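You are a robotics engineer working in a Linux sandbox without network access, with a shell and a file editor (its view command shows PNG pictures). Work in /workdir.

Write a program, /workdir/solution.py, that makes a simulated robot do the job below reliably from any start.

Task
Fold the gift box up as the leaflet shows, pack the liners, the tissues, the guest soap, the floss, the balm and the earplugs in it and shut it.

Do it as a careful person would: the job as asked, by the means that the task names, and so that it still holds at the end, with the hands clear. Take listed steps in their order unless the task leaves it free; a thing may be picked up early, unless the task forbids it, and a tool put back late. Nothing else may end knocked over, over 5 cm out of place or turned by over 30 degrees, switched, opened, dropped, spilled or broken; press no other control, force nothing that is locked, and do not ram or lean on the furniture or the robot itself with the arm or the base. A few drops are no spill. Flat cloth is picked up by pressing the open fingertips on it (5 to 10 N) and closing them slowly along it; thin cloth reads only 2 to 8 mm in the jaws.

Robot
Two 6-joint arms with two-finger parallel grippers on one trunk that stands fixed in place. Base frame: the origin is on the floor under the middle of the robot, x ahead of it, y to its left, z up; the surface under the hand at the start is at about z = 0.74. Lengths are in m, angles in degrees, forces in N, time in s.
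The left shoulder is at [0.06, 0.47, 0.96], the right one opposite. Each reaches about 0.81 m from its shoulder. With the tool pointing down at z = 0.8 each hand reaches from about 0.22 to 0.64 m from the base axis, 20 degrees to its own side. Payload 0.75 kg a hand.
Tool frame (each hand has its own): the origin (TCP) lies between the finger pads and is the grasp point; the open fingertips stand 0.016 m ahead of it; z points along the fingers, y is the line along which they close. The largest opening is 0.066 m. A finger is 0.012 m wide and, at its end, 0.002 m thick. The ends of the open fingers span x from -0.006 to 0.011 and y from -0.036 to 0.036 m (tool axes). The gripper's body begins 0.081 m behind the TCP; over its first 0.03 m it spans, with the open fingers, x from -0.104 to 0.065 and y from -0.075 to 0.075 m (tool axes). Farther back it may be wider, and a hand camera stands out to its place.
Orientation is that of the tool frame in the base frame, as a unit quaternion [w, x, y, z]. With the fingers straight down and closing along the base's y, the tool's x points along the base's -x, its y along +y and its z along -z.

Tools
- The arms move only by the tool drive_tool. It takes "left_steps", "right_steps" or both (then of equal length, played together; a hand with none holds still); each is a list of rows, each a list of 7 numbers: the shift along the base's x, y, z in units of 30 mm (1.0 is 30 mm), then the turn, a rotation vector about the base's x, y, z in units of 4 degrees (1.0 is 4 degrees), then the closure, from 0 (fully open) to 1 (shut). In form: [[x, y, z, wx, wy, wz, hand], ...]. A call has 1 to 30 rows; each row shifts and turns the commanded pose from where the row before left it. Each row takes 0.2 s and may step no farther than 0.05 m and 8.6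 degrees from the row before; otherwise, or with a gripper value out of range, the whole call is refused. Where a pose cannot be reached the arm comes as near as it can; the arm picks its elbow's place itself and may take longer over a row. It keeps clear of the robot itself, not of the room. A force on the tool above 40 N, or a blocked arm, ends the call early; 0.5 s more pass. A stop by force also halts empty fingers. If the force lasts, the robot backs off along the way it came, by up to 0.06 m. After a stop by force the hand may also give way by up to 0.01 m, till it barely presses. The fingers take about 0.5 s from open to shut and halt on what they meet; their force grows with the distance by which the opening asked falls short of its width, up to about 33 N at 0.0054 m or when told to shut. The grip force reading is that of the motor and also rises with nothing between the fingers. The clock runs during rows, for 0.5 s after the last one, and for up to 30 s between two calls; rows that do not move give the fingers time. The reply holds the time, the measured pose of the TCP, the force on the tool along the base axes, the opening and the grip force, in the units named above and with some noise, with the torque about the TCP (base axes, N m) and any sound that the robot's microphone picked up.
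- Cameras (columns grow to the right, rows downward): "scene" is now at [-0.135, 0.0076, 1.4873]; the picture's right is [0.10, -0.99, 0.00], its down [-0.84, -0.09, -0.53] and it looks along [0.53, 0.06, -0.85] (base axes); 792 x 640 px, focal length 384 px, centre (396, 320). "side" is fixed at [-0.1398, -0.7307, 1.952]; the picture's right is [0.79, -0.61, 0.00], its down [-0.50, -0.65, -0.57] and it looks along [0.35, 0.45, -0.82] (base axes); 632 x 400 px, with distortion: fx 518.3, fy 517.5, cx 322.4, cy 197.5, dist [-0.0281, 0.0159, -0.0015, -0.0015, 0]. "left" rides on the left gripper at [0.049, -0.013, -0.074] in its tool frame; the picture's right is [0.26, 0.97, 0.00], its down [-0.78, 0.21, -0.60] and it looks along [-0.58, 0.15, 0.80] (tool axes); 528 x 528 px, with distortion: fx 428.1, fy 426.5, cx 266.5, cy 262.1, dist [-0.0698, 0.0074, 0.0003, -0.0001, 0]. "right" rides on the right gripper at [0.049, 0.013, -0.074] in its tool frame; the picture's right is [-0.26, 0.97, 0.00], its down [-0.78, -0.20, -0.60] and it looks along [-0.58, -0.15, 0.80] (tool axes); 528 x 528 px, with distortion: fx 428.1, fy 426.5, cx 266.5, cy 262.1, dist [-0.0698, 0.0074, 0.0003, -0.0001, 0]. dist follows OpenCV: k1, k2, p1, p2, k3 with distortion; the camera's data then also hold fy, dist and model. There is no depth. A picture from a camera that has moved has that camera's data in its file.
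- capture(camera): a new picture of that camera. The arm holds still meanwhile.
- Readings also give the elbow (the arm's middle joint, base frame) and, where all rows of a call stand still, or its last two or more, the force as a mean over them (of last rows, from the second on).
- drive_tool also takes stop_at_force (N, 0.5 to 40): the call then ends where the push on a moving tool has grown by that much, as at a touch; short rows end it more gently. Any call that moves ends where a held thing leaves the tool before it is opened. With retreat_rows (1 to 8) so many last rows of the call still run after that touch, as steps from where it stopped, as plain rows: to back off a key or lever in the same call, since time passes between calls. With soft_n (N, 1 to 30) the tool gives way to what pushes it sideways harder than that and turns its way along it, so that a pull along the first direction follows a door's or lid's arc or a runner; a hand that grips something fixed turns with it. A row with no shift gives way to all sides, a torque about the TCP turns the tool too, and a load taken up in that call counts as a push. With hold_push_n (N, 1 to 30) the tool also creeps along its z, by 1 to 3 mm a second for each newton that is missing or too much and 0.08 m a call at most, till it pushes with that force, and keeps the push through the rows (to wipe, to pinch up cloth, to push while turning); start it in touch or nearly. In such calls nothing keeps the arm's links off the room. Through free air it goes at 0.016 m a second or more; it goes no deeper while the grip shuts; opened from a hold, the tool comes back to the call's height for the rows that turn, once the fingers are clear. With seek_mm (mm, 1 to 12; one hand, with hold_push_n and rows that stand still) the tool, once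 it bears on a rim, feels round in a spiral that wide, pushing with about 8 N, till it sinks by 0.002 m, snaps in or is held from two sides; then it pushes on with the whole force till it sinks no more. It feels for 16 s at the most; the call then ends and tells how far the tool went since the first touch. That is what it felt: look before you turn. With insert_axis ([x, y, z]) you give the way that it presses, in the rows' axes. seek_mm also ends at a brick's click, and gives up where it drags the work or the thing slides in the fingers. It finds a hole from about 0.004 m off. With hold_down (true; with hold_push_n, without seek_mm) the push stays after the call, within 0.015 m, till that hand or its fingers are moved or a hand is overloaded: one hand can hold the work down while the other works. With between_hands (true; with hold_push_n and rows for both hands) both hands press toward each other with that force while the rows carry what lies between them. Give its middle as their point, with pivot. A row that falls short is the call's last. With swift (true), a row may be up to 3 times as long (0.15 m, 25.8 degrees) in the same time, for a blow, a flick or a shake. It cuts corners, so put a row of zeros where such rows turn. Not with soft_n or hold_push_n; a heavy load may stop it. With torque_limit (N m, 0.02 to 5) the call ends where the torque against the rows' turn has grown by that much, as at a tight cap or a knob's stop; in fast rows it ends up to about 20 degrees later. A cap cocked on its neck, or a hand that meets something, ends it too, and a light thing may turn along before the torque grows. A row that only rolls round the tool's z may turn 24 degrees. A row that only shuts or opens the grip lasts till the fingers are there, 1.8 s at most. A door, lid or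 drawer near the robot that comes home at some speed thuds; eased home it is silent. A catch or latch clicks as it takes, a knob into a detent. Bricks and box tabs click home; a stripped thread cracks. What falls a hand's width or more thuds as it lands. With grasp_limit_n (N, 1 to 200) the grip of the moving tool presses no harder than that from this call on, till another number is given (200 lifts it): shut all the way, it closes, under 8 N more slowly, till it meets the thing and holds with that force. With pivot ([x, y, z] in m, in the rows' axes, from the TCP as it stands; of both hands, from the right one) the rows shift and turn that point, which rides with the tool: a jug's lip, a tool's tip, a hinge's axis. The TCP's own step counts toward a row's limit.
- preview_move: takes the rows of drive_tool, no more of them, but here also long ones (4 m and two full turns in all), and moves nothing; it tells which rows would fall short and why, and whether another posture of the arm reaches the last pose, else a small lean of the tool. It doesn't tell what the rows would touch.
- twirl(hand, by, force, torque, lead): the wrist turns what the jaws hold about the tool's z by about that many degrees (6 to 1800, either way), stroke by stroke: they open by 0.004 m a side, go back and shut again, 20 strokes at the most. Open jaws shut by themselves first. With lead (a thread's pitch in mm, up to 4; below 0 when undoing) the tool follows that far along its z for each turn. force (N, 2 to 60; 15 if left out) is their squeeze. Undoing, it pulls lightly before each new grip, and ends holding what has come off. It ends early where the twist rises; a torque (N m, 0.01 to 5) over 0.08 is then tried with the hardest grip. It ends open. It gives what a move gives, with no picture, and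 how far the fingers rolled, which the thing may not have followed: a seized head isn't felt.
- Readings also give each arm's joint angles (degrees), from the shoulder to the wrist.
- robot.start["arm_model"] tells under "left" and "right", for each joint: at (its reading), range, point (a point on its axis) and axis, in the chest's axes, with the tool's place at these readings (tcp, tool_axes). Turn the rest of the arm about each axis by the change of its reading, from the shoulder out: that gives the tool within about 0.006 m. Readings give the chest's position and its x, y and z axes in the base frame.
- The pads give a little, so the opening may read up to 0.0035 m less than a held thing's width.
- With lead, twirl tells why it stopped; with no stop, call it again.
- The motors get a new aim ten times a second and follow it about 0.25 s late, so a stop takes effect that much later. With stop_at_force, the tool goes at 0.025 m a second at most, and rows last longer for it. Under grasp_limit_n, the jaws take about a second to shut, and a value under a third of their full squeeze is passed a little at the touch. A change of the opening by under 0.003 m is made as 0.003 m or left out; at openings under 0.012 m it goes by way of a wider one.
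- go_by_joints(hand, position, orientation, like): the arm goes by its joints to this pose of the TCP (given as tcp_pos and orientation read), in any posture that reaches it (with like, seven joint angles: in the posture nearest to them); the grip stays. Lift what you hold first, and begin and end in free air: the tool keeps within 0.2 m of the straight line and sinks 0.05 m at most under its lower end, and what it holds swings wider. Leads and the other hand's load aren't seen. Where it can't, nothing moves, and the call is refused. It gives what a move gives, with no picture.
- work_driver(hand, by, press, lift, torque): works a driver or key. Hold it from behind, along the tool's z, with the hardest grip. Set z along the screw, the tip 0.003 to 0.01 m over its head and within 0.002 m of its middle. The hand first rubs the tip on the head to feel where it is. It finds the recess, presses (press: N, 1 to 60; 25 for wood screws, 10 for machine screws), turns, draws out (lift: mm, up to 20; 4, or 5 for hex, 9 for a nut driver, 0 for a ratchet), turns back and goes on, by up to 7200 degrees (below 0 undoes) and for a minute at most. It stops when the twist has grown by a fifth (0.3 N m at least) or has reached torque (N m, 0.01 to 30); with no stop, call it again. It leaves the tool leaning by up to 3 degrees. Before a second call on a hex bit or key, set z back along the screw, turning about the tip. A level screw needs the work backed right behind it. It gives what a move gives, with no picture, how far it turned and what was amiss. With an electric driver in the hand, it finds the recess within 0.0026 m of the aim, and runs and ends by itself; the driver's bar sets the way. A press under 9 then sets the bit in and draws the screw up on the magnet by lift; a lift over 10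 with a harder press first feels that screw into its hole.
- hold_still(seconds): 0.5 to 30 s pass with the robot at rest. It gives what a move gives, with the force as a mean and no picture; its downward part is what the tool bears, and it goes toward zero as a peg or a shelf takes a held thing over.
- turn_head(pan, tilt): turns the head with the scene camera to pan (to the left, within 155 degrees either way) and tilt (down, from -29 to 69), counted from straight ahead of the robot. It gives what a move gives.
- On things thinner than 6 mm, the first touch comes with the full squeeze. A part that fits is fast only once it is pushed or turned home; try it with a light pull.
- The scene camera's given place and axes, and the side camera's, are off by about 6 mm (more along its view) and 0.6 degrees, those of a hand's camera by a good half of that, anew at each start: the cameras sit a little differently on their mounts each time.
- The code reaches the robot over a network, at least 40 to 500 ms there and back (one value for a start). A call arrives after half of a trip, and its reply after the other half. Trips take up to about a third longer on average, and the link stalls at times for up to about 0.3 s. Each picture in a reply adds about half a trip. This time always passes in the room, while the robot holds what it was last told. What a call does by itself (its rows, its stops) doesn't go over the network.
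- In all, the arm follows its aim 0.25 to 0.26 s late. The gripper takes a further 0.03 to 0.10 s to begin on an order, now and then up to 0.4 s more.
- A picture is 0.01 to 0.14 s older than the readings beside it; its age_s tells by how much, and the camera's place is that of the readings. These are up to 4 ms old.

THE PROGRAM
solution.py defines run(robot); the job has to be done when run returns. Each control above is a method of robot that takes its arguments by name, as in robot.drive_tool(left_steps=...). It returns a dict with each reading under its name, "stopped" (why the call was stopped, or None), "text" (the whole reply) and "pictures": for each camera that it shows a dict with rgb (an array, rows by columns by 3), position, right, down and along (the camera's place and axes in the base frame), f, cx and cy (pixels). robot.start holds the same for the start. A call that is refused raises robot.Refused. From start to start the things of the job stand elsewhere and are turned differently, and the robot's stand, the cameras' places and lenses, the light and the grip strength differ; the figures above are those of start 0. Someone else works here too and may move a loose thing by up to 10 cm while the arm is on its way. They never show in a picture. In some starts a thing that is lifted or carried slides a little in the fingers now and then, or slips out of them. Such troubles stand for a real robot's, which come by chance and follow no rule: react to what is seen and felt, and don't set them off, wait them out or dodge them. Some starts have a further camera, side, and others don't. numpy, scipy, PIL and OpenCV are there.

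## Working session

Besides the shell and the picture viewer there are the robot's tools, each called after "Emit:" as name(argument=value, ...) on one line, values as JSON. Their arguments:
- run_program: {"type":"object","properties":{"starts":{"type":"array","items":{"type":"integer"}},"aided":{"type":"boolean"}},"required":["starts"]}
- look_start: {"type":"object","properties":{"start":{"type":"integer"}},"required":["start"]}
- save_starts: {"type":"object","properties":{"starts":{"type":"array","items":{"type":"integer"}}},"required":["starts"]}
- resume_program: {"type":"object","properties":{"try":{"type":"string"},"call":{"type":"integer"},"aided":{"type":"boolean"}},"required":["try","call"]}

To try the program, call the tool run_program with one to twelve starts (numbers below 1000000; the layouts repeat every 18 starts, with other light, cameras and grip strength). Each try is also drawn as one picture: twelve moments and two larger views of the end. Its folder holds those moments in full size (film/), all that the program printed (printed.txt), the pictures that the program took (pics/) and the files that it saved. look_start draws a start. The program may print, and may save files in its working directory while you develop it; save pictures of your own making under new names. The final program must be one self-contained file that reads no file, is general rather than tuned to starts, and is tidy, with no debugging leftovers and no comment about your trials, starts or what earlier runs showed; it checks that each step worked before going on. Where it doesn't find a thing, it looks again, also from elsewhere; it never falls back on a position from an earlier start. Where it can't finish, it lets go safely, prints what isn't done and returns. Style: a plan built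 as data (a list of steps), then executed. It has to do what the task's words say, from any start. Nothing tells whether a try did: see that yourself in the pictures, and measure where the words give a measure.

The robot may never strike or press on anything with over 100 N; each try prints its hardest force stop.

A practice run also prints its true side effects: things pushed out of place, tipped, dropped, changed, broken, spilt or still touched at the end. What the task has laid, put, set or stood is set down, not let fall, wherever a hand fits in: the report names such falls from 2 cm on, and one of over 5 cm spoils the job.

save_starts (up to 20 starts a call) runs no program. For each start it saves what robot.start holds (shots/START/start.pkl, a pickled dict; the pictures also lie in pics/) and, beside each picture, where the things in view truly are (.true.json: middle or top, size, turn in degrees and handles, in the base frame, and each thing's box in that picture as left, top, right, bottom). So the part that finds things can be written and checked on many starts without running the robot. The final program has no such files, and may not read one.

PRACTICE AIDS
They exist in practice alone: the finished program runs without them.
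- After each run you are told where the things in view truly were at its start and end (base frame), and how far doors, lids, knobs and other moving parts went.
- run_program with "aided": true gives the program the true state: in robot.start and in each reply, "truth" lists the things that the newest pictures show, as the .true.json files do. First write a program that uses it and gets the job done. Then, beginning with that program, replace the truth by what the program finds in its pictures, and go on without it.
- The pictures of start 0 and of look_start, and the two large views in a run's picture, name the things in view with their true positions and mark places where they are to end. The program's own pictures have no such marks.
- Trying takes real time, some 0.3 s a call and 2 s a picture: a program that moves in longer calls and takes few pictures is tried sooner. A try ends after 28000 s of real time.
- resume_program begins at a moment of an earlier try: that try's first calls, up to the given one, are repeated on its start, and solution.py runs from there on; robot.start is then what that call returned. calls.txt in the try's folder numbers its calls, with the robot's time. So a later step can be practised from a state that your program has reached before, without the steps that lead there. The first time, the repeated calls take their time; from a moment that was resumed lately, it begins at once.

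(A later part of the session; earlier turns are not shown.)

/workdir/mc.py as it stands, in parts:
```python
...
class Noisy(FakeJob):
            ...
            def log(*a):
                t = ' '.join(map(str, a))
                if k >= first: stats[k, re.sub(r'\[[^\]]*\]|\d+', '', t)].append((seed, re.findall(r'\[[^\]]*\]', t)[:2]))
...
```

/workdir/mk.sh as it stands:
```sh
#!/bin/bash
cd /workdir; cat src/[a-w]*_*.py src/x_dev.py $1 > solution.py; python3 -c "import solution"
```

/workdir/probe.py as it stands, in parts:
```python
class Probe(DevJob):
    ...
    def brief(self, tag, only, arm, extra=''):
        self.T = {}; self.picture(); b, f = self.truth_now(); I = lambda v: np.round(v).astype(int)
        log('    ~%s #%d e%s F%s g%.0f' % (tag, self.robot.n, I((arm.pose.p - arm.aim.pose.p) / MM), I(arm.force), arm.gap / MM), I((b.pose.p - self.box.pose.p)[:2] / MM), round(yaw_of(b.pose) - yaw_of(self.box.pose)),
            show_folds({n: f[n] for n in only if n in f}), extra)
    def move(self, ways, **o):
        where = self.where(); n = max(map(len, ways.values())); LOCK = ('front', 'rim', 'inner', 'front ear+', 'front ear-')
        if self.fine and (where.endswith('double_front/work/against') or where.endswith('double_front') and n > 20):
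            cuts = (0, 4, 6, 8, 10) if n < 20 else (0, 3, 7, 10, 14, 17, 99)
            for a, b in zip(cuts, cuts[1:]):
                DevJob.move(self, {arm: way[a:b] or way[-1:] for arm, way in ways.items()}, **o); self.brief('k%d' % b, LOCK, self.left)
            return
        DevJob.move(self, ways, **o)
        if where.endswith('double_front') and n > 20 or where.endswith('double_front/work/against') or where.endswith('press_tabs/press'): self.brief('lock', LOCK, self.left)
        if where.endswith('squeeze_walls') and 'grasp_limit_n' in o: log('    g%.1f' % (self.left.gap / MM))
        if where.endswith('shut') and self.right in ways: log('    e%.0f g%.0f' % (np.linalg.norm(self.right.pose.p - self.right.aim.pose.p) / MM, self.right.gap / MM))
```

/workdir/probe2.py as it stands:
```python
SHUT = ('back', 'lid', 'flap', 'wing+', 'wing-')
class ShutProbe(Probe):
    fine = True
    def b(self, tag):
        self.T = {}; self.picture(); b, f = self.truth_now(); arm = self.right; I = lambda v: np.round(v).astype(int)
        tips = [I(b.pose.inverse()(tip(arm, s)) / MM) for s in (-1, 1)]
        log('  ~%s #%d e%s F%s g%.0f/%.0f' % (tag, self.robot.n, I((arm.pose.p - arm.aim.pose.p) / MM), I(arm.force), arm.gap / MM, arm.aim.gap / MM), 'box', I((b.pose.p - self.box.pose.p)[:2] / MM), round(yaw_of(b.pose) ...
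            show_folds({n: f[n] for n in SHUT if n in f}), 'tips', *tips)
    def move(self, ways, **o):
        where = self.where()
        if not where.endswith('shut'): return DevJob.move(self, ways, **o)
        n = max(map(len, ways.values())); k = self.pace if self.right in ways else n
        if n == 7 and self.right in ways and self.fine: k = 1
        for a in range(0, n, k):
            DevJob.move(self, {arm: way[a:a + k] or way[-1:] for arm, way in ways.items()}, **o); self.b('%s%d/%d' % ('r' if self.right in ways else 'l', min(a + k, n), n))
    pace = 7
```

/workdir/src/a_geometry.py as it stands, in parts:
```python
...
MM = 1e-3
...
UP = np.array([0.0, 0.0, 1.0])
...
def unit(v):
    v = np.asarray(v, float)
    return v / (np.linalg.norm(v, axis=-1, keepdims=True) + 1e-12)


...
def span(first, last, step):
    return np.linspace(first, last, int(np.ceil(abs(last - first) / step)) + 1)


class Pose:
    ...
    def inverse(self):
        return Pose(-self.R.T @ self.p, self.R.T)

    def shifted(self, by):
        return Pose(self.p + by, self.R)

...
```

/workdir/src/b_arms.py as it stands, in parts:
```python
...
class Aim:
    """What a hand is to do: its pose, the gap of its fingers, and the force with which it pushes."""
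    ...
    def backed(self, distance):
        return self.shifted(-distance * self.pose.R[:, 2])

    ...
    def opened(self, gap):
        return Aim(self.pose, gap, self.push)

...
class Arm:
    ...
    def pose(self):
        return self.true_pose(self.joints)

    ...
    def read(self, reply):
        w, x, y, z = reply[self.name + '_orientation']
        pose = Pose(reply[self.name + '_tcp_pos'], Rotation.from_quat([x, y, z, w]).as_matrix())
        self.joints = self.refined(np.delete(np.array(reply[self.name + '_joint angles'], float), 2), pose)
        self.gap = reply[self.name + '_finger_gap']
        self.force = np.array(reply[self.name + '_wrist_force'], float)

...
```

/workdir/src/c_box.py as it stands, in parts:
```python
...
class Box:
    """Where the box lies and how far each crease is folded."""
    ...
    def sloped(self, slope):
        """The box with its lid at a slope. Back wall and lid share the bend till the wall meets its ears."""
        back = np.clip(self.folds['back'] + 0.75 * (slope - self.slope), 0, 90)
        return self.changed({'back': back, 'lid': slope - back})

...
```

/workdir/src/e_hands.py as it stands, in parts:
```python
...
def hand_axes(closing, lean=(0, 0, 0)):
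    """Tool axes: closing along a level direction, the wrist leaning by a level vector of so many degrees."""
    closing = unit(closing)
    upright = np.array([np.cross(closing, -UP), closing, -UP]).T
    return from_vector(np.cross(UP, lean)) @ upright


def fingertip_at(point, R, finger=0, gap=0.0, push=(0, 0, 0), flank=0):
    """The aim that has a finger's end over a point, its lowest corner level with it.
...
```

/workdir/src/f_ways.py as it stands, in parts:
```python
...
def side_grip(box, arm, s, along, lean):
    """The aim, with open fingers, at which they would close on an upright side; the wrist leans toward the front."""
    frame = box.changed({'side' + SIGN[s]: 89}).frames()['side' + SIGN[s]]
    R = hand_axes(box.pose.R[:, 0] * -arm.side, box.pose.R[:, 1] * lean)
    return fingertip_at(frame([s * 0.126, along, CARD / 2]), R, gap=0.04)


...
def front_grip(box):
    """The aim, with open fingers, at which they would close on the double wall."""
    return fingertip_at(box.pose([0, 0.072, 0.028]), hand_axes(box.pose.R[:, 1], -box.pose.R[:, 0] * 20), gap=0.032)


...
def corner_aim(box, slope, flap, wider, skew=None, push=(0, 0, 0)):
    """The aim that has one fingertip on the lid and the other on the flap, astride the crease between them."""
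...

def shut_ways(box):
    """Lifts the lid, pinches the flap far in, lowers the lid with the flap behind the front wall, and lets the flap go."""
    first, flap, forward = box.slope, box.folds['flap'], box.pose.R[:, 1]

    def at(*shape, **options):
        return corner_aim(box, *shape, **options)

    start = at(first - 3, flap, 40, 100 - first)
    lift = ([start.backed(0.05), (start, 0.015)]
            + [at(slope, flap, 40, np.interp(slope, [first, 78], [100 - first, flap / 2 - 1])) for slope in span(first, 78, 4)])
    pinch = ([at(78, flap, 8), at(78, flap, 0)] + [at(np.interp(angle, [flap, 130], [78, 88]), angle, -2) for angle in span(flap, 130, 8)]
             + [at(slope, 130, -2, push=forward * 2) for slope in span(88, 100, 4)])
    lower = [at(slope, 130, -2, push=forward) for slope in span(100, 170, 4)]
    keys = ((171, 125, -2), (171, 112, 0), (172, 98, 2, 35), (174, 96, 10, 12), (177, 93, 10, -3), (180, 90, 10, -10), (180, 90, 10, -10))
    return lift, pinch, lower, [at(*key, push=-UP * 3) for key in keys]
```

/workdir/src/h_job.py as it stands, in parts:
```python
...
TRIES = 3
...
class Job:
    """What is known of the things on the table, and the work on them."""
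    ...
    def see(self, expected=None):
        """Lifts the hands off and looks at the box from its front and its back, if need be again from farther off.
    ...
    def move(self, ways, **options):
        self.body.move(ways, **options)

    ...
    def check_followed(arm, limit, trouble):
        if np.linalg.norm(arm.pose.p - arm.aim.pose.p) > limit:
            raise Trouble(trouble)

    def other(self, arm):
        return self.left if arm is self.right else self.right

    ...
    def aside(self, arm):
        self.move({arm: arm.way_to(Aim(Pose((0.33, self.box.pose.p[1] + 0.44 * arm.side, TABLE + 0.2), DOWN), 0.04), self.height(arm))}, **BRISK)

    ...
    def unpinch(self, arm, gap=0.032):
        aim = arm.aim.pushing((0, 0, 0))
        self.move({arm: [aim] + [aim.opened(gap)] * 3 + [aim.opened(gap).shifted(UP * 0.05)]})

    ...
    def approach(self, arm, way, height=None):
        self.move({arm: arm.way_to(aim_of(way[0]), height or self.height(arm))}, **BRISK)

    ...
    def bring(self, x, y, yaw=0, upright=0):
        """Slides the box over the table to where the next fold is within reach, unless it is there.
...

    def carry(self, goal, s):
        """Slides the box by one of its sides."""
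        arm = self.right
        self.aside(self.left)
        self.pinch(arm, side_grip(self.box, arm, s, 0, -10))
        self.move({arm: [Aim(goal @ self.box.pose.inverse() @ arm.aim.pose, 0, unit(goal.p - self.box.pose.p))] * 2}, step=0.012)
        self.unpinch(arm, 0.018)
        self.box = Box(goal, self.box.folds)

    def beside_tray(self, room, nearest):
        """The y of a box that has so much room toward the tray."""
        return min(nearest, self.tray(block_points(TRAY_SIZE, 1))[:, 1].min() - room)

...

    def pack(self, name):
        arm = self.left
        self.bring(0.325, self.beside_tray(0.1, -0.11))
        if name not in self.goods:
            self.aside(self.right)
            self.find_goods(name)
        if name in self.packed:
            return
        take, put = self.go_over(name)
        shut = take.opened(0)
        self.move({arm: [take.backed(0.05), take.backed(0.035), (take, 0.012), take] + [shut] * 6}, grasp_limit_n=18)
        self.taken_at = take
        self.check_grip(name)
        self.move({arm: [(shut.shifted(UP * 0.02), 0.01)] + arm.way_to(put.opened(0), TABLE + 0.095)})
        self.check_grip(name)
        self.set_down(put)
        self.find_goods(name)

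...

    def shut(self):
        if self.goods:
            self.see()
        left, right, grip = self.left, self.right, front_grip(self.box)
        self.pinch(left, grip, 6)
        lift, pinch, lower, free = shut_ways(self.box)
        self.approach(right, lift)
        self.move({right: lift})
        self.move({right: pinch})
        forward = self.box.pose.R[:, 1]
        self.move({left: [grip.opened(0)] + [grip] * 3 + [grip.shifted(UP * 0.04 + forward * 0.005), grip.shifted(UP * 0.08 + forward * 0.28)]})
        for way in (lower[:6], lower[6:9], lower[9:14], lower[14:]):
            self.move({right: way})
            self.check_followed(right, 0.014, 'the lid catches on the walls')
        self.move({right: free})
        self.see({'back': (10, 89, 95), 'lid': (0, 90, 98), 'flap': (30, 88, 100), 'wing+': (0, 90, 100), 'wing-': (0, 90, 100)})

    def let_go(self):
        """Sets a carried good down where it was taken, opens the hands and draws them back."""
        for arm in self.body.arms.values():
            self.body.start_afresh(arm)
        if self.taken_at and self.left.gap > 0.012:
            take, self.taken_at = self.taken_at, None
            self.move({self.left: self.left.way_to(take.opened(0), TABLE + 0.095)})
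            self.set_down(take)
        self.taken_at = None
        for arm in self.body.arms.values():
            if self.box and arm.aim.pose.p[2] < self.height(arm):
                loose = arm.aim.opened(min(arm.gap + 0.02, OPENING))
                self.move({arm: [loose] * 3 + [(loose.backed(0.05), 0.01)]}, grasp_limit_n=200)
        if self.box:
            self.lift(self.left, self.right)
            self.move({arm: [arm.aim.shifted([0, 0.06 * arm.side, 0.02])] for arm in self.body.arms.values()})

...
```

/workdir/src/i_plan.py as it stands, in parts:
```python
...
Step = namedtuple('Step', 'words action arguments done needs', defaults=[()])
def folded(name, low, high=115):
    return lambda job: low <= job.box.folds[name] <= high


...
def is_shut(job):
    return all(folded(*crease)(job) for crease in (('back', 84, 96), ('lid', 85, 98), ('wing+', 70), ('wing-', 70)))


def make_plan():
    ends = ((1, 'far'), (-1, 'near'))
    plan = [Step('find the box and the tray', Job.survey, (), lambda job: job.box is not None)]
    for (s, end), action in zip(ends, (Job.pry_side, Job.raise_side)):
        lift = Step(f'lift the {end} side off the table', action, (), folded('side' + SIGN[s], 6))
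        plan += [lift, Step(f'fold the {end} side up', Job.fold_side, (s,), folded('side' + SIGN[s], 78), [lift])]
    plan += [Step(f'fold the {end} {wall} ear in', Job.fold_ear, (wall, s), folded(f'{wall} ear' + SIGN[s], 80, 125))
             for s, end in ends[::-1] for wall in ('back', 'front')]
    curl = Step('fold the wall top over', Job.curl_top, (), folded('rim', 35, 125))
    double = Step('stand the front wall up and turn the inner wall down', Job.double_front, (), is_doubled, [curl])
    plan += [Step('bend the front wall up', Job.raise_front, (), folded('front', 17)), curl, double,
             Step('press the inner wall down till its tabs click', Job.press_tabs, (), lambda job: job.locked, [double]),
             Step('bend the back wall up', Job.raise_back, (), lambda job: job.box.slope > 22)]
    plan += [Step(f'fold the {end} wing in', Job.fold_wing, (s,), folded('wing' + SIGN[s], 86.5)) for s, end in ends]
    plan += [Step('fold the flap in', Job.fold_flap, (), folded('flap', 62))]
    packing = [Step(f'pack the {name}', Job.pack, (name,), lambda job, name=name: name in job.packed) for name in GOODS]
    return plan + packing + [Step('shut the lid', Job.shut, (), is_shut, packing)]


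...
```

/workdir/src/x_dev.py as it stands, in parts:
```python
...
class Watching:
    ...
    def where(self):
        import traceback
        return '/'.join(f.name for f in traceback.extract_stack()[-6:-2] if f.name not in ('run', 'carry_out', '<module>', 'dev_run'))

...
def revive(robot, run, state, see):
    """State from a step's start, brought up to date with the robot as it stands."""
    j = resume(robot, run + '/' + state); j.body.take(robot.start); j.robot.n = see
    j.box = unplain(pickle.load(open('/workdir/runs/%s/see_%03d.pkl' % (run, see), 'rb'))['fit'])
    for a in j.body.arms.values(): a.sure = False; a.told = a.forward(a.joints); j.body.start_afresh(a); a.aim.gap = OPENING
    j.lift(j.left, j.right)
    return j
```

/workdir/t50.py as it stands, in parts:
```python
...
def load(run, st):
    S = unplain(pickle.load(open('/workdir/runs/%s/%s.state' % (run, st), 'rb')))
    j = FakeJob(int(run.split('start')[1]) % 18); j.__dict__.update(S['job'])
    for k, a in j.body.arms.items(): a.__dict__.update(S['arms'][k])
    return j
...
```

View /workdir/v/a.png

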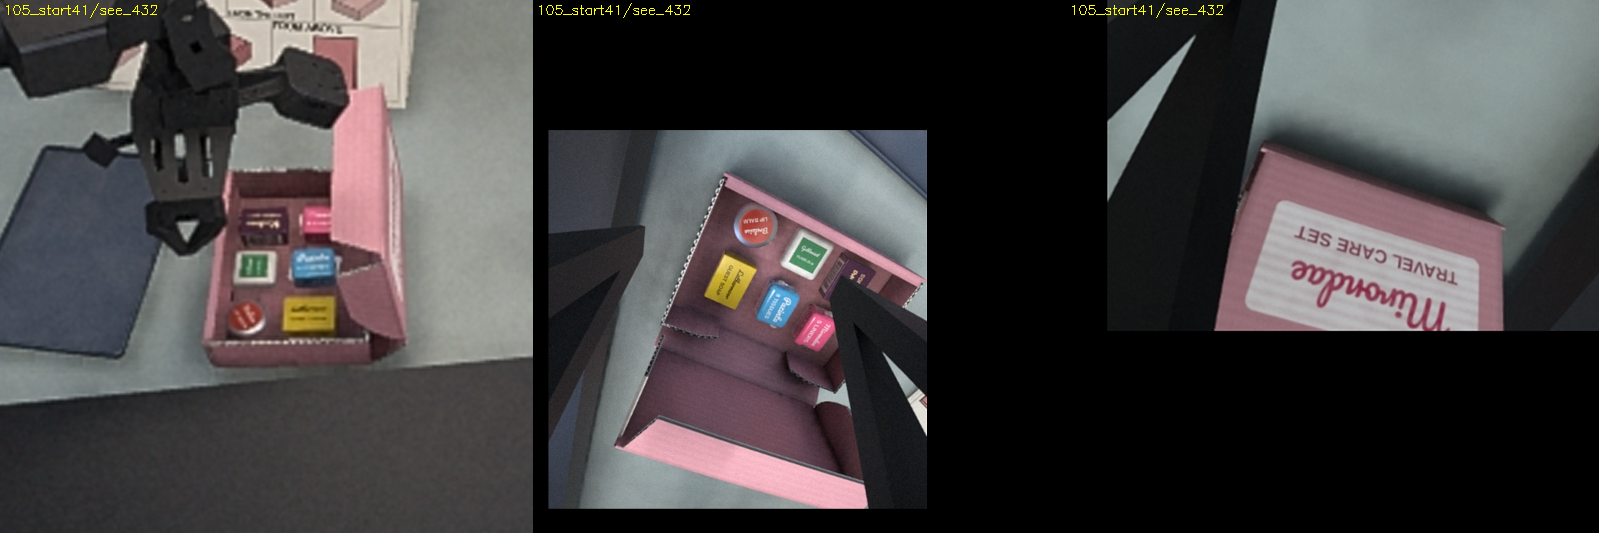

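```bash
cd /workdir && cat src/g_goods.py; grep -A40 "^== 16" runs/105_start41/log.txt | cut -c1-160 | head -32; python3 - <<'E'
import pickle
D=pickle.load(open('/workdir/runs/105_start41/see_383.pkl','rb'))
for k,v in D['T'].items():
    if not k.startswith('gift box '): print(k, v.get('centre'), v.get('size'), v.get('yaw'))
E
```

```text
# ---------------------------------------------------------------- the goods
# A good's frame: origin in the middle of its foot, x along the width by which it is taken, y along its length.

class Good:
    """One of the goods: its size and its place in the box (mm), and the colour of its wrapping or else of its label."""

    def __init__(self, size, place, hues, saturation, brightness, label=0):
        self.size, self.place = np.array(size) * MM, np.array([*place, 3]) * MM
        self.hues, self.saturation, self.brightness, self.label = hues, saturation, brightness, label * MM

    def likeness(self, picture):
        """How much each pixel looks like it, from 0 to 1."""
        hue, saturation, brightness = picture.colours
        like = (np.clip((np.ptp(self.hues) / 2 - np.abs(wrap(hue - np.mean(self.hues)))) / 5 + 0.5, 0, 1)
                * np.clip(4 * (saturation / self.saturation - 1) + 0.5, 0, 1) * (self.brightness[0] < brightness) * (brightness < self.brightness[1]))
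        lettering = int(0.022 * picture.focal[0] / (picture.pose.p[2] - TABLE)) | 1
        return cv2.morphologyEx(like.astype(np.float32), cv2.MORPH_CLOSE, np.ones((lettering, lettering)))

    def template(self, yaw, slant, half=50):
        """Its look from above in mm: for its coloured top, against what lies around its sides, which show at a slant."""
        extent = [self.label] * 2 if self.label else self.size[:2]
        top = np.array([[-1, -1], [1, -1], [1, 1], [-1, 1]]) * extent / MM / 2 @ rot_z(yaw)[:2, :2].T + half
        template = np.zeros((2 * half + 1,) * 2, np.float32)
        outline = cv2.convexHull(np.round(16 * np.vstack([top, top + (not self.label) * slant * self.size[2] / MM])).astype(np.int32))
        cv2.polylines(template, [outline], True, -1, 12, shift=4)
        cv2.fillConvexPoly(template, outline, 0.3, shift=4)
        cv2.fillConvexPoly(template, np.round(16 * top).astype(np.int32), 1, shift=4)
        return template / template[template > 0].sum()


GOODS = {'liners': Good((35, 46, 25), (54, -23), (-50, -13), 0.095, (0.75, 9)),
         'tissues': Good((35, 46, 25), (0, -23), (-178, -145), 0.095, (0.6, 9)),
         'guest soap': Good((36, 50, 20), (-54, -23), (36, 72), 0.11, (0.6, 9)),
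         'floss': Good((42, 42, 17), (0, 31), (115, 160), 0.06, (0.35, 9), label=27),
         'balm': Good((41, 41, 19), (-55, 30), (-2, 16), 0.18, (0.6, 9), label=27),
         'earplugs': Good((34, 48, 24), (53, 30), (-75, -15), 0.075, (0.1, 0.72))}
TRAY_SIZE = np.array([170, 250, 12]) * MM


def search_tray(picture):
    hue, saturation, brightness = picture.colours
    slate = (brightness > 0.25) & (brightness < 0.7) & (np.abs(wrap(hue + 130)) < 45) & (saturation > 0.012)
    mask = np.pad(np.ones(np.round(TRAY_SIZE[1::-1] / CELL).astype(int), np.uint8), 6)
    evidence = np.where(slate, 1.0, np.where((brightness > 0.7) & (saturation < 0.05), -1.0, 0.0))
    return search_shape(picture, evidence, mask, -(np.array(mask.shape[::-1]) - 1) * CELL / 2, np.arange(-90, 90, 3.0))


def find_good(good, pictures, near=None):
    """A good's pose in the pictures, anywhere on the table or near a point, and how well they show it, up to 1."""
    likes, top = [good.likeness(picture) for picture in pictures], TABLE + CARD + good.size[2]
    if near is None:
        xs, ys, width = np.arange(0.12, 0.66, CELL), np.arange(-0.4, 0.55, CELL), int((good.label or good.size[0]) / CELL)
        plans = [picture.from_above(like, xs, ys, top) for picture, like in zip(pictures, likes)]
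        _, _, _, (column, row) = cv2.minMaxLoc(sum(cv2.blur(plan, (width,) * 2) - cv2.blur(plan, (3 * width,) * 2) for plan in plans))
        near = np.array([xs[column], ys[row]])
    xs, ys = near[:2, None] + np.arange(-75, 76) * MM
    plans = [picture.from_above(like, xs, ys, top) for picture, like in zip(pictures, likes)]
    slants = [(picture.pose.p[:2] - near[:2]) / (picture.pose.p[2] - TABLE) for picture in pictures]
    best = (-np.inf, None, 0.0)
    for yaw in np.arange(0, 90 if good.label else 180, 2.5):
        scores = np.array([cv2.matchTemplate(plan, good.template(yaw, slant), cv2.TM_CCORR) for plan, slant in zip(plans, slants)])
        _, score, _, (column, row) = cv2.minMaxLoc(scores.sum(0))
        if score > best[0]:
            best = (score, Pose((xs[column + 50], ys[row + 50], TABLE + CARD), rot_z(yaw)), scores[:, row, column].max())
    return best[1:]


def block_points(size, pitch=7 * MM):
    """Points all through a block that stands on its origin."""
    return np.stack(np.meshgrid(*[span(-size[i] / 2, size[i] / 2, pitch) for i in (0, 1)], span(0, size[2], pitch)), -1).reshape(-1, 3)


def lies_inside(box, pose):
    x, y, _ = box.pose.inverse()(pose.p)
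    return abs(x) < 0.083 and -0.06 < y < 0.053


def free_place(box, name, others):
    """A good's own place in the box or, where another has got into it, the nearest one with room for the fingers."""
    good = GOODS[name]
    taken = cKDTree(box.pose.inverse()(np.vstack([box.pose([1, 1, 0]), *others]))[:, :2])
    footprint = block_points((good.size + [0.018, 0, 0]) * [1, 1, 0])[:, :2]
    spots = [good.place] + [np.array([x, y, 3]) * MM for x in range(-60, 61, 5) for y in range(-35, 36, 5)]
    return box.pose @ Pose(max(spots, key=lambda spot: 50 * min(taken.query(footprint + spot[:2])[0].min(), 0.004) - np.linalg.norm(spot - good.place)))


def good_grip(pose, lean, flip, gap):
    """The aim at which the fingers stand low on either side of a good, the wrist leaning along its length."""
    return fingertip_at(pose([0, -0.00012 * lean, 7 * MM]), hand_axes(flip * pose.R[:, 0], pose.R[:, 1] * lean), gap=gap)


def carrying_aims(arm, name, pose, place, obstacles, limit):
    """The grip on a good and the aim that sets it down, within reach and with the most room.
    The hand keeps short of a limit in x, which rises like a leaning board."""
    width, length, _ = GOODS[name].size
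    obstacles = cKDTree(obstacles)

    def room(aim):
        if not arm.follows([aim, aim.backed(0.07), aim.shifted(UP * 0.075)]) or arm.slack(aim.pose) < 0.012:
            return -np.inf
        points = hand_points(aim)
        body = points[:len(GRIPPER_POINTS)]
        return min(obstacles.query(body, distance_upper_bound=0.03)[0].min() / 0.018,
                   obstacles.query(points[len(body):], distance_upper_bound=0.03)[0].min() / 0.008, deck_clearance(points) / 0.015,
                   (limit + 0.57 * (points[:, 2] - TABLE) - points[:, 0]).min() / 0.015 + 1, (body[:, 2].min() - TABLE) / 0.02, 1.0)

    best = (-np.inf, None)
    for flip, lean in itertools.product((1, -1), range(0, 41, 5)):
        takes = [good_grip(pose @ Pose(R=rot_z(yaw)), lean, flip, min(width + spare, OPENING))
                 for yaw in range(0, 360, {'balm': 20, 'floss': 90}.get(name, 180)) for spare in (0.02, 0.012)]
        take = max(takes, key=lambda aim: room(aim) + 20 * aim.gap - 0.0005 * abs(arm.joints_for(aim.pose)[5]))
        for tilt in (0, 5, 10, 15):
            tipped = about(place([0, length / 2, 0]), place.R[:, 0], -tilt)
            put = Aim(tipped @ good_grip(place, lean, flip, 0).pose, width + 0.006)
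            score = min(room(take), room(put)) - 0.012 * tilt - 0.003 * lean
            if score > best[0]:
                best = (score, (take, put))
    if best[0] < -0.1:
        raise Trouble(f'the {name} cannot be reached')
    return best[1]
== 16 pack the liners (#310)
  see #321 t945 q0.89 323,-110,-0 
  goods #325 t954 in 0
  goods #334 t978 in 1 [ 50. -21.]
== 17 pack the tissues (#334)
  goods #343 t1003 in 2 [ -3. -16.]
== 18 pack the guest soap (#343)
  goods #352 t1027 in 3 [-57. -19.]
== 19 pack the floss (#352)
  goods #361 t1048 in 4 [-2. 38.]
== 20 pack the balm (#361)
  goods #370 t1072 in 5 [-54.  38.]
== 21 pack the earplugs (#370)
  goods #379 t1094 in 6 [50. 32.]
== 22 shut the lid (#379)
  see #383 t1101 q0.85 320,-108,0 
    e3
    e5
    e4
    e4
    e4
    e4
    e10
  see #399 t1147 q0.88 321,-93,0  back 40 lid 30 flap 64 wing+ 95 be- 91 wing- 90
    e5
    e3
    e7
    e15
shut the lid: the lid catches on the walls
  see #415 t1191 q0.79 13s 326,-54,0  back 53 lid 44 flap 78 be- 96
    e4
    e2
gift box [0.322, -0.111, 0.741] [0.203, 0.153, 0.003] 180.0
liners [0.373, -0.132, 0.756] [0.046, 0.035, 0.025] -91.0
tissues [0.321, -0.126, 0.756] [0.046, 0.035, 0.025] -88.0
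guest soap [0.266, -0.129, 0.753] [0.05, 0.036, 0.02] -91.0
floss [0.322, -0.071, 0.751] [0.04, 0.044, 0.017] -1.0
balm [0.265, -0.072, 0.752] [0.041, 0.041, 0.019] -147.0
earplugs [0.373, -0.079, 0.755] [0.048, 0.034, 0.024] 91.0
```

```bash
cd /workdir && python3 - <<'E'
s=open('src/f_ways.py').read()
old=s[s.index("def shut_ways(box):"):]
new='''def shut_ways(box):
    """Lifts the lid, pinches the flap far in, lowers the lid by stages with the flap behind the front wall, lets the flap go,
    and presses the lid home. The last way eases the lid up again."""
    first, flap, forward = box.slope, box.folds['flap'], box.pose.R[:, 1]
    raised = max(78, first + 4)
    ready = max(100, raised + 12)

    def at(*shape, **options):
        return corner_aim(box, *shape, **options)

    def around(slope):
        return at(slope, flap, 40, np.interp(slope, [24, 78], [76, flap / 2 - 1]))

    lift = [around(first - 3).backed(0.05), (around(first - 3), 0.015)] + [around(slope) for slope in span(first, raised, 4)]
    pinch = ([at(raised, flap, 8), at(raised, flap, 0)] + [at(np.interp(angle, [flap, 130], [raised, raised + 10]), angle, -2) for angle in span(flap, 130, 8)]
             + [at(slope, 130, -2, push=forward * 2) for slope in span(raised + 10, ready, 4)])
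    stops = [ready] + [slope for slope in (120, 132, 151) if slope > ready] + [170]
    lower = [[at(slope, 130, -2, push=forward) for slope in span(*stage, 4)] for stage in zip(stops, stops[1:])]
    free = [(171, 125, -2)] + [(171, 112, 0)] * 2 + [(172, 98, 2, 35)] * 3
    press = [(174, 96, 10, 12)] * 2 + [(177, 93, 10, -3)] * 2 + [(180, 90, 10, -10)] * 3
    return lift, pinch, lower, *([at(*key, push=-UP * 3) for key in keys] for keys in (free, press, [(168, 96, 10, 5)] * 3))
'''
s=s.replace(old,new); open('src/f_ways.py','w').write(s)
s=open('src/h_job.py').read()
old=s[s.index("    def shut(self):"):s.index("    def let_go(self):")]
new='''    def shut(self):
        if self.goods:
            self.see()
        self.bring_for_packing()
        left, right, grip = self.left, self.right, front_grip(self.box)
        self.pinch(left, grip, 6)
        lift, pinch, lower, free, press, ease = shut_ways(self.box)
        self.approach(right, lift)
        self.move({right: lift})
        self.move({right: pinch})
        forward = self.box.pose.R[:, 1]
        self.move({left: [grip.opened(0)] + [grip] * 3 + [grip.shifted(UP * 0.04 + forward * 0.005), grip.shifted(UP * 0.08 + forward * 0.28)]})
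        for way in lower:
            self.move({right: way})
            self.check_followed(right, 0.014, 'the lid catches on the walls')
        self.move({right: free})
        for attempt in range(TRIES):
            self.move({right: ease * (attempt > 0) + press})
            if right.pose.p[2] < right.aim.pose.p[2] + 0.005:
                break
        self.see({'back': (10, 89, 95), 'lid': (0, 90, 98), 'flap': (30, 88, 100), 'wing+': (0, 90, 100), 'wing-': (0, 90, 100)})

'''
s=s.replace(old,new)
s=s.replace('''    def pack(self, name):
        arm = self.left
        self.bring(0.325, self.beside_tray(0.1, -0.11))
''','''    def bring_for_packing(self):
        self.bring(0.325, self.beside_tray(0.1, -0.11))

    def pack(self, name):
        arm = self.left
        self.bring_for_packing()
''')
old=s[s.index("    def carry(self, goal, s):"):s.index("    def beside_tray(")]
new='''    def carry(self, goal, s):
        """Slides the box by one of its sides or, where its lid is in the way, by the front wall."""
        arm = self.left if self.box.slope > 50 else self.right
        self.aside(self.other(arm))
        self.pinch(arm, front_grip(self.box) if arm is self.left else side_grip(self.box, arm, s, 0, -10))
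        self.move({arm: [Aim(goal @ self.box.pose.inverse() @ arm.aim.pose, 0, unit(goal.p - self.box.pose.p))] * 2}, step=0.012)
        self.unpinch(arm, arm.gap + 0.016)
        self.box = Box(goal, self.box.folds)

'''
s=s.replace(old,new)
open('src/h_job.py','w').write(s)
s=open('src/g_goods.py').read()
for a,b in (('(54, -23)','(54, -33)'),('(0, -23)','(0, -35)'),('(-54, -23)','(-54, -34)'),('(0, 31)','(0, 19)'),('(-55, 30)','(-55, 19)'),('(53, 30)','(53, 21)')):
    assert a in s; s=s.replace(a,b)
open('src/g_goods.py','w').write(s)
s=open('src/c_box.py').read()
print(s.count('0.75 * (slope'))
E
cat mc.py; sed -n 1,60p off.py
```

```text
1
# Monte Carlo of the plan offline: python3 mc.py seed0 seed1 first last
exec(open('/workdir/off.py').read().split("if __name__")[0])
import collections
class Noisy(FakeJob):
    def make_out(s, p, e):
        r = s.rng; b = s.box.changed({k: np.clip(v[1] + r.normal(0, 1 if v[1] > 85 else 3.5) - 3 * (k.startswith('side') and v[1] == 83), v[0], v[2]) for k, v in e.items()})
        b.pose = on_table(*(b.pose.p[:2] + r.normal([0, .004 * bool(e)], .0025 + .002 * bool(e))), yaw_of(b.pose) + r.normal(0, 1 + bool(e)))
        return Fit(b, 1, 1)
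def main():
    global log
    s0, s1, first, last = map(int, sys.argv[1:5]); stats = collections.defaultdict(list)
    for seed in range(s0, s1):
        j = Noisy(seed % 18); j.rng = r = np.random.default_rng(seed)
        for a in (j.left, j.right): a.errors[:6] = r.normal(0, [.7, .7, 1, 2, 2, 2])
        for k, step in list(enumerate(make_plan()))[1:last]:
            j.check = k >= first
            def log(*a):
                t = ' '.join(map(str, a))
                if k >= first: stats[k, re.sub(r'\[[^\]]*\]|\d+', '', t)].append((seed, re.findall(r'\[[^\]]*\]', t)[:2]))
            globals()['log'] = globals()['print'] = log
            ok = carry_out(j, step); del globals()['print']
            if not ok: stats[k, 'FAILED'].append((seed, '')); break
    for (k, t), v in sorted(stats.items()):
        seen = {}
        for sd, x in v: seen.setdefault(sd, x)
        print(k, ' '.join(t.split()), len(seen), '/', s1 - s0, ' '.join('%d:%s' % (sd, ''.join(x).replace('  ', ' ')) for sd, x in list(seen.items())[:6]))
main()
# offline harness: runs the plan on a robot that does just what it is told
import glob,json
exec(''.join(open(f).read() for f in sorted(glob.glob('/workdir/src/[a-x]*_*.py'))))
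log=lambda *a: print(*a,flush=True)
def truth(i):
    T={}
    for f in glob.glob(f'/workdir/shots/{i}/pics/*.true.json'):
        for t in json.load(open(f))['things']: T[t['name']]=t
    return T
class FakeBody(Body):
    def __init__(s):
        s.arms={n:Arm(n) for n in('left','right')}; s.left,s.right=s.arms.values(); s.clicks=0; s.rows=0; s.calls=0
        for a in s.arms.values(): s.send_to(a,Pose((.33,.42*a.side,1.02),DOWN))
    def send_to(s,a,pose): a.joints=a.inverse(pose); a.told=pose; a.sure=True; s.start_afresh(a)
    def play(s,stages,options):
        rows={a:[] for a in stages[0]}; n=0
        for st in stages:
            q0={a:a.joints for a in st}; n+=s.add_rows(rows,st)
            for a in st:
                a.joints=a.joints_for(a.aim.pose); a.gap=max(a.aim.gap,.036)
                if np.abs(a.joints-q0[a]).max()>35: log('   JUMP',a.name,q0[a],a.joints)
        s.rows+=n; s.calls+=(n+29)//30; s.clicks+=options.get('grasp_limit_n')==8 and 2
        return []
class FakeRobot: Refused=KeyError; n=0
class FakeJob(Watching,Job):
    def __init__(s,i):
        s.body=FakeBody(); s.left,s.right=s.body.left,s.body.right; s.robot=FakeRobot(); s.T=T=truth(i)
        s.box=Box(on_table(*T['gift box']['centre'][:2],T['gift box']['yaw']+180)); t=T.get('goods tray') or dict(centre=[.464,.219],yaw=-113)
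        s.tray=on_table(*t['centre'][:2],t['yaw']); s.goods={}; s.real={n:good_from_truth(T[n]) for n in GOODS}
    greys={}; packed=set(); taken_at=None; attempt=0
    def picture(s,arm=None): return None
    def follow_tray(s,p): pass
    def make_out(s,p,e): return Fit(s.box.changed({k:v[1] for k,v in e.items()}),1,1)
    def set_down(s,aim): Job.set_down(s,aim); s.real[s.wanted]=s.box.pose@Pose(GOODS[s.wanted].place)
    def find_goods(s,wanted):
        arm=s.left; aim=viewing_aim(arm,s.tray.p,-25,0.36,15); s.move({arm:arm.way_to(aim,CLEAR)+[aim]})
        s.goods=dict(s.real); s.packed={n for n,p in s.goods.items() if lies_inside(s.box,p)}
    def moved_since(s,n): s.wanted=n; return Pose()
    def save(s,n): pass
    def recover(s): return True
if __name__=='__main__':
    for i in map(int,sys.argv[1].split(',')):
        j=FakeJob(i); log('######## layout',i)
        for k,step in list(enumerate(make_plan()))[1:]:
            r=j.body.rows; t=time.time(); j.check=k>=int(sys.argv[2]) if len(sys.argv)>2 else True
            ok=carry_out(j,step)
            if j.check: log('==',k,step.words,'ok' if ok else 'FAILED',j.body.rows-r,'rows %.1fs'%(time.time()-t))
        log('rows',j.body.rows,'calls',j.body.calls,'time',j.body.rows*.2+j.body.calls*.9)
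```

```bash
cd /workdir && sed -i 's/0.75 \* (slope - self.slope)/0.87 * (slope - self.slope)/' src/c_box.py && cat probe.py probe2.py > exp.py; cat >> exp.py <<'E'
def run(robot):
    j = revive(robot, '105_start41', 's22', 383); j.__class__ = ShutProbe; j.goods = {}; j.fine = False; j.pace = 99
    try: j.shut()
    except Trouble as t: log(t)
    j.b('end')
E
./mk.sh exp.py; (time timeout 400 python3 mc.py 0 9 17 24 > o1.txt 2>&1 &  timeout 400 python3 mc.py 9 18 17 24 > o2.txt 2>&1; wait) 2>&1 | grep real; cat o1.txt o2.txt | cut -c1-250
```

```text
real	1m25.157s
17 FAILED 1 / 9 17:
17 pack the liners: the liners cannot be reached 1 / 9 17:
```

Emit:
resume_program(try="105_start41", call=383, aided=true)

```text
start 41: the program ran to its end; ended at 1163 s after 33 calls; force stops 0; side effects: none; picture: runs/113_start41/film.png
truly, at the start (base frame, m): gift box middle [0.36, -0.082, 0.741], turned -143.0 degrees; liners middle [0.464, 0.232, 0.757], turned 167.0 degrees; gift box inside top [0.361, -0.083, 0.743], turned -143.0 degrees; tissues middle [0.404, 0.325, 0.757], turned 171.0 degrees; guest soap middle [0.48, 0.308, 0.754], turned 163.0 degrees; floss middle [0.311, 0.266, 0.752], turned 72.0 degrees; balm middle [0.387, 0.249, 0.753], turned 87.0 degrees; earplugs middle [0.328, 0.342, 0.756], turned 169.0 degrees; gift box front wall middle [0.299, 0.0, 0.741], turned to -0.0 degrees (shut 90.0, open 0.0); gift box wall top middle [0.282, 0.023, 0.741], turned to -0.0 degrees (shut 90.0, open 0.0); gift box inner wall middle [0.266, 0.045, 0.741], turned to -0.0 degrees (shut 90.0, open 0.0); gift box left side middle [0.462, -0.006, 0.741], turned to 0.0 degrees (shut 90.0, open 0.0); gift box left front ear middle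 [0.4, 0.076, 0.741], turned to -0.0 degrees (shut 90.0, open 0.0); gift box back wall middle [0.421, -0.163, 0.741], turned to -0.0 degrees (shut 90.0, open 0.0); gift box right side middle [0.259, -0.157, 0.741], turned to 0.0 degrees (shut 90.0, open 0.0); gift box right front ear middle [0.198, -0.075, 0.741], turned to -0.0 degrees (shut 90.0, open 0.0)
truly, at the end (base frame, m): gift box middle [0.326, -0.087, 0.741], turned 179.0 degrees; liners middle [0.378, -0.109, 0.756], turned -92.0 degrees; gift box inside top [0.326, -0.088, 0.743], turned 179.0 degrees; tissues middle [0.325, -0.102, 0.756], turned -89.0 degrees; guest soap middle [0.27, -0.104, 0.753], turned -91.0 degrees; floss middle [0.327, -0.044, 0.751], turned -2.0 degrees; balm middle [0.27, -0.042, 0.752], turned -148.0 degrees; earplugs middle [0.379, -0.052, 0.755], turned 89.0 degrees; gift box wall top middle [0.328, -0.013, 0.792], turned to 84.2 degrees (shut 90.0, open 0.0); gift box lid flap middle [0.327, -0.022, 0.793], turned to 92.0 degrees (shut 90.0, open 0.0); gift box front wall middle [0.328, -0.01, 0.767], turned to 89.4 degrees (shut 90.0, open 0.0); gift box inner wall middle [0.327, -0.017, 0.768], turned to 94.9 degrees (shut 90.0, open 0.0); gift box right lid wing middle [0.23, -0.087, 0.784], turned to 91.6 degrees (shut 90.0, open 0.0); gift box lid middle [0.326, -0.095, 0.802], turned to 84.4 degrees (shut 90.0, open 0.0); gift box right side middle [0.224, -0.085, 0.767], turned to 88.9 degrees (shut 90.0, open 0.0); gift box left lid wing middle [0.423, -0.091, 0.784], turned to 91.5 degrees (shut 90.0, open 0.0)
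truly, parts that move: gift box front wall turns from 90 (shut) to 0 (open) degrees: -0 at the start, -0 to 89.6 on the way, 89.4 at the end; gift box wall top turns from 90 (shut) to 0 (open) degrees: -0 at the start, -0 to 84.2 on the way, 84.2 at the end; gift box inner wall turns from 90 (shut) to 0 (open) degrees: -0 at the start, -0 to 97.3 on the way, 94.9 at the end; gift box left side turns from 90 (shut) to 0 (open) degrees: 0 at the start, 0 to 90 on the way, 90 at the end; gift box left front ear turns from 90 (shut) to 0 (open) degrees: -0 at the start, -0 to 89.6 on the way, 89.6 at the end; gift box back wall turns from 90 (shut) to 0 (open) degrees: -0 at the start, -0 to 90.5 on the way, 90.5 at the end; gift box right side turns from 90 (shut) to 0 (open) degrees: 0 at the start, 0 to 88.9 on the way, 88.9 at the end; gift box right front ear turns from 90 (shut) to 0 (open) degrees: -0 at the start, -0 to 89.6 on the way, 89.6 at the end
```

```bash
cd /workdir; cat runs/113*/log.txt | cut -c1-220
```

```text
  ~r17/17 #389 e[-1  0  0] F[ 7 -1 -6] g66/66 box [ 1 -3] 0 lid 4 flap 75 wing- 92 tips [  -3 -116  159] [ -2 -90 219]
  ~r15/15 #391 e[1 0 3] F[-6 -8  0] g26/25 box [ 1 -3] 0 lid 10 flap 129 wing+ 92 tips [  0 -57 166] [  0 -33 176]
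  ~l6/6 #393 e[1 2 3] F[-5 -5  1] g26/25 box [ 1 -3] 0 back 90 lid 11 flap 128 wing+ 92 wing- 92 tips [  0 -55 166] [  0 -31 176]
  ~r6/6 #395 e[1 1 3] F[-4 -8  1] g26/25 box [ 1 -3] 0 back 90 lid 31 flap 128 wing+ 92 wing- 92 tips [  0 -17 153] [  0   9 154]
  ~r4/4 #397 e[1 2 2] F[ -2 -10   1] g26/25 box [ 1 -3] 0 lid 43 flap 127 wing+ 92 wing- 92 tips [  1   2 139] [  1  28 135]
  ~r6/6 #399 e[0 1 3] F[ -5 -14   2] g26/25 box [ 0 -4] 0 lid 61 flap 126 wing+ 92 wing- 92 tips [  1  26 110] [ 1 49 98]
  ~r6/6 #401 e[0 0 3] F[ -6 -20   4] g26/25 box [ 0 -6] 0 lid 79 flap 124 wing- 92 tips [ 0 40 76] [ 0 57 57]
  ~r6/6 #403 e[2 0 3] F[ 6 16 -2] g43/42 box [1 8] 0 lid 84 flap 99 wing- 92 tips [ 0 27 72] [ 0 65 53]
  ~r7/7 #405 e[ 2  2 10] F[1 7 7] g52/53 box [ 2 19] 0 lid 86 flap 94 wing- 92 tips [-1 20 63] [-1 71 73]
  ~r10/10 #407 e[ 2  2 10] F[1 7 6] g51/53 box [ 4 22] 0 lid 86 flap 94 wing- 92 tips [-2 18 63] [-3 68 73]
  ~r10/10 #409 e[2 1 9] F[1 6 6] g52/53 box [ 5 25] -1 lid 85 flap 94 wing- 92 tips [-3 14 63] [-4 65 72]
  see #415 t1160 q0.92 324,-84,-0  back 89 lid 84 flap 88(92!) wing+ 88(92!) be- 80 wing- 96(92!)
  ~end #416 e[ 1  0 -1] F[-6 -3 -3] g66/66 box [1 0] 0 lid 84 flap 92 wing+ 92 wing- 92 tips [  99 -293  236] [  46 -333  239]
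```

```bash
cd /workdir && python3 - <<'E'
s=open('src/f_ways.py').read()
s=s.replace('''lets the flap go,
    and presses the lid home. The last way eases the lid up again."""''','''lets the flap go,
    and presses the lid down."""''')
s=s.replace("for keys in (free, press, [(168, 96, 10, 5)] * 3))","for keys in (free, press))")
open('src/f_ways.py','w').write(s)
s=open('src/h_job.py').read()
old=s[s.index("        for attempt in range(TRIES):\n            self.move({right: ease"):s.index("    def let_go(self):")]
new='''        self.move({right: press})
        self.see({'back': (10, 89, 95), 'lid': (0, 90, 98), 'flap': (30, 88, 100), 'wing+': (0, 90, 100), 'wing-': (0, 90, 100)})

    def press_lid(self):
        pose = self.box.pose
        self.press(self.left, fingertip_at(pose([0, 0.045, 0.054]), hand_axes(pose.R[:, 0], -pose.R[:, 0] * 20), gap=0.05), 6 + 3 * self.attempt)
        self.see({'back': (10, 89, 95), 'lid': (0, 90, 98)})

'''
s=s.replace(old,new).replace("free, press, ease = shut_ways","free, press = shut_ways")
open('src/h_job.py','w').write(s)
s=open('src/i_plan.py').read()
s=s.replace("""    return all(folded(*crease)(job) for crease in (('back', 84, 96), ('lid', 85, 98), ('wing+', 70), ('wing-', 70)))""",
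"""    return job.box.slope > 176.5 and all(folded(name, 68)(job) for name in ('back', 'flap', 'wing+', 'wing-'))""")
s=s.replace("""    return plan + packing + [Step('shut the lid', Job.shut, (), is_shut, packing)]""",
"""    lower = Step('lower the lid, wings and flap inside', Job.shut, (), lambda job: job.box.slope > 160, packing)
    return plan + packing + [lower, Step('press the lid shut', Job.press_lid, (), is_shut, [lower])]""")
open('src/i_plan.py','w').write(s)
s=open('src/g_goods.py').read()
for a,b in (('(54, -33)','(54, -25)'),('(0, -35)','(0, -34)'),('(-54, -34)','(-54, -36)'),('(0, 19)','(0, 17)'),('(-55, 19)','(54, 23)'),('(53, 21)','(-54, 19)')):
    assert a in s; s=s.replace(a,b)
open('src/g_goods.py','w').write(s)
s=open('probe.py').read()
s=s.replace("        if where.endswith('shut') and self.right in ways: log('    e%.0f g%.0f' % (np.linalg.norm(self.right.pose.p - self.right.aim.pose.p) / MM, self.right.gap / MM))",
"        if where.endswith('shut') and self.right in ways: self.brief('', ('back', 'lid', 'flap'), self.right)")
open('probe.py','w').write(s)
E
(time timeout 400 python3 mc.py 0 18 17 25 > o1.txt 2>&1 &  timeout 400 python3 mc.py 18 36 17 25 > o2.txt 2>&1; wait) 2>&1 | grep real; cat o1.txt o2.txt | cut -c1-250
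```

```text
real	2m55.165s
```

```bash
cd /workdir && cat probe.py > exp.py; echo 'def run(robot): dev_run(Probe(robot))' >> exp.py; ./mk.sh exp.py; cp -r src /tmp/src_bak4
```

```text
(no output)
```

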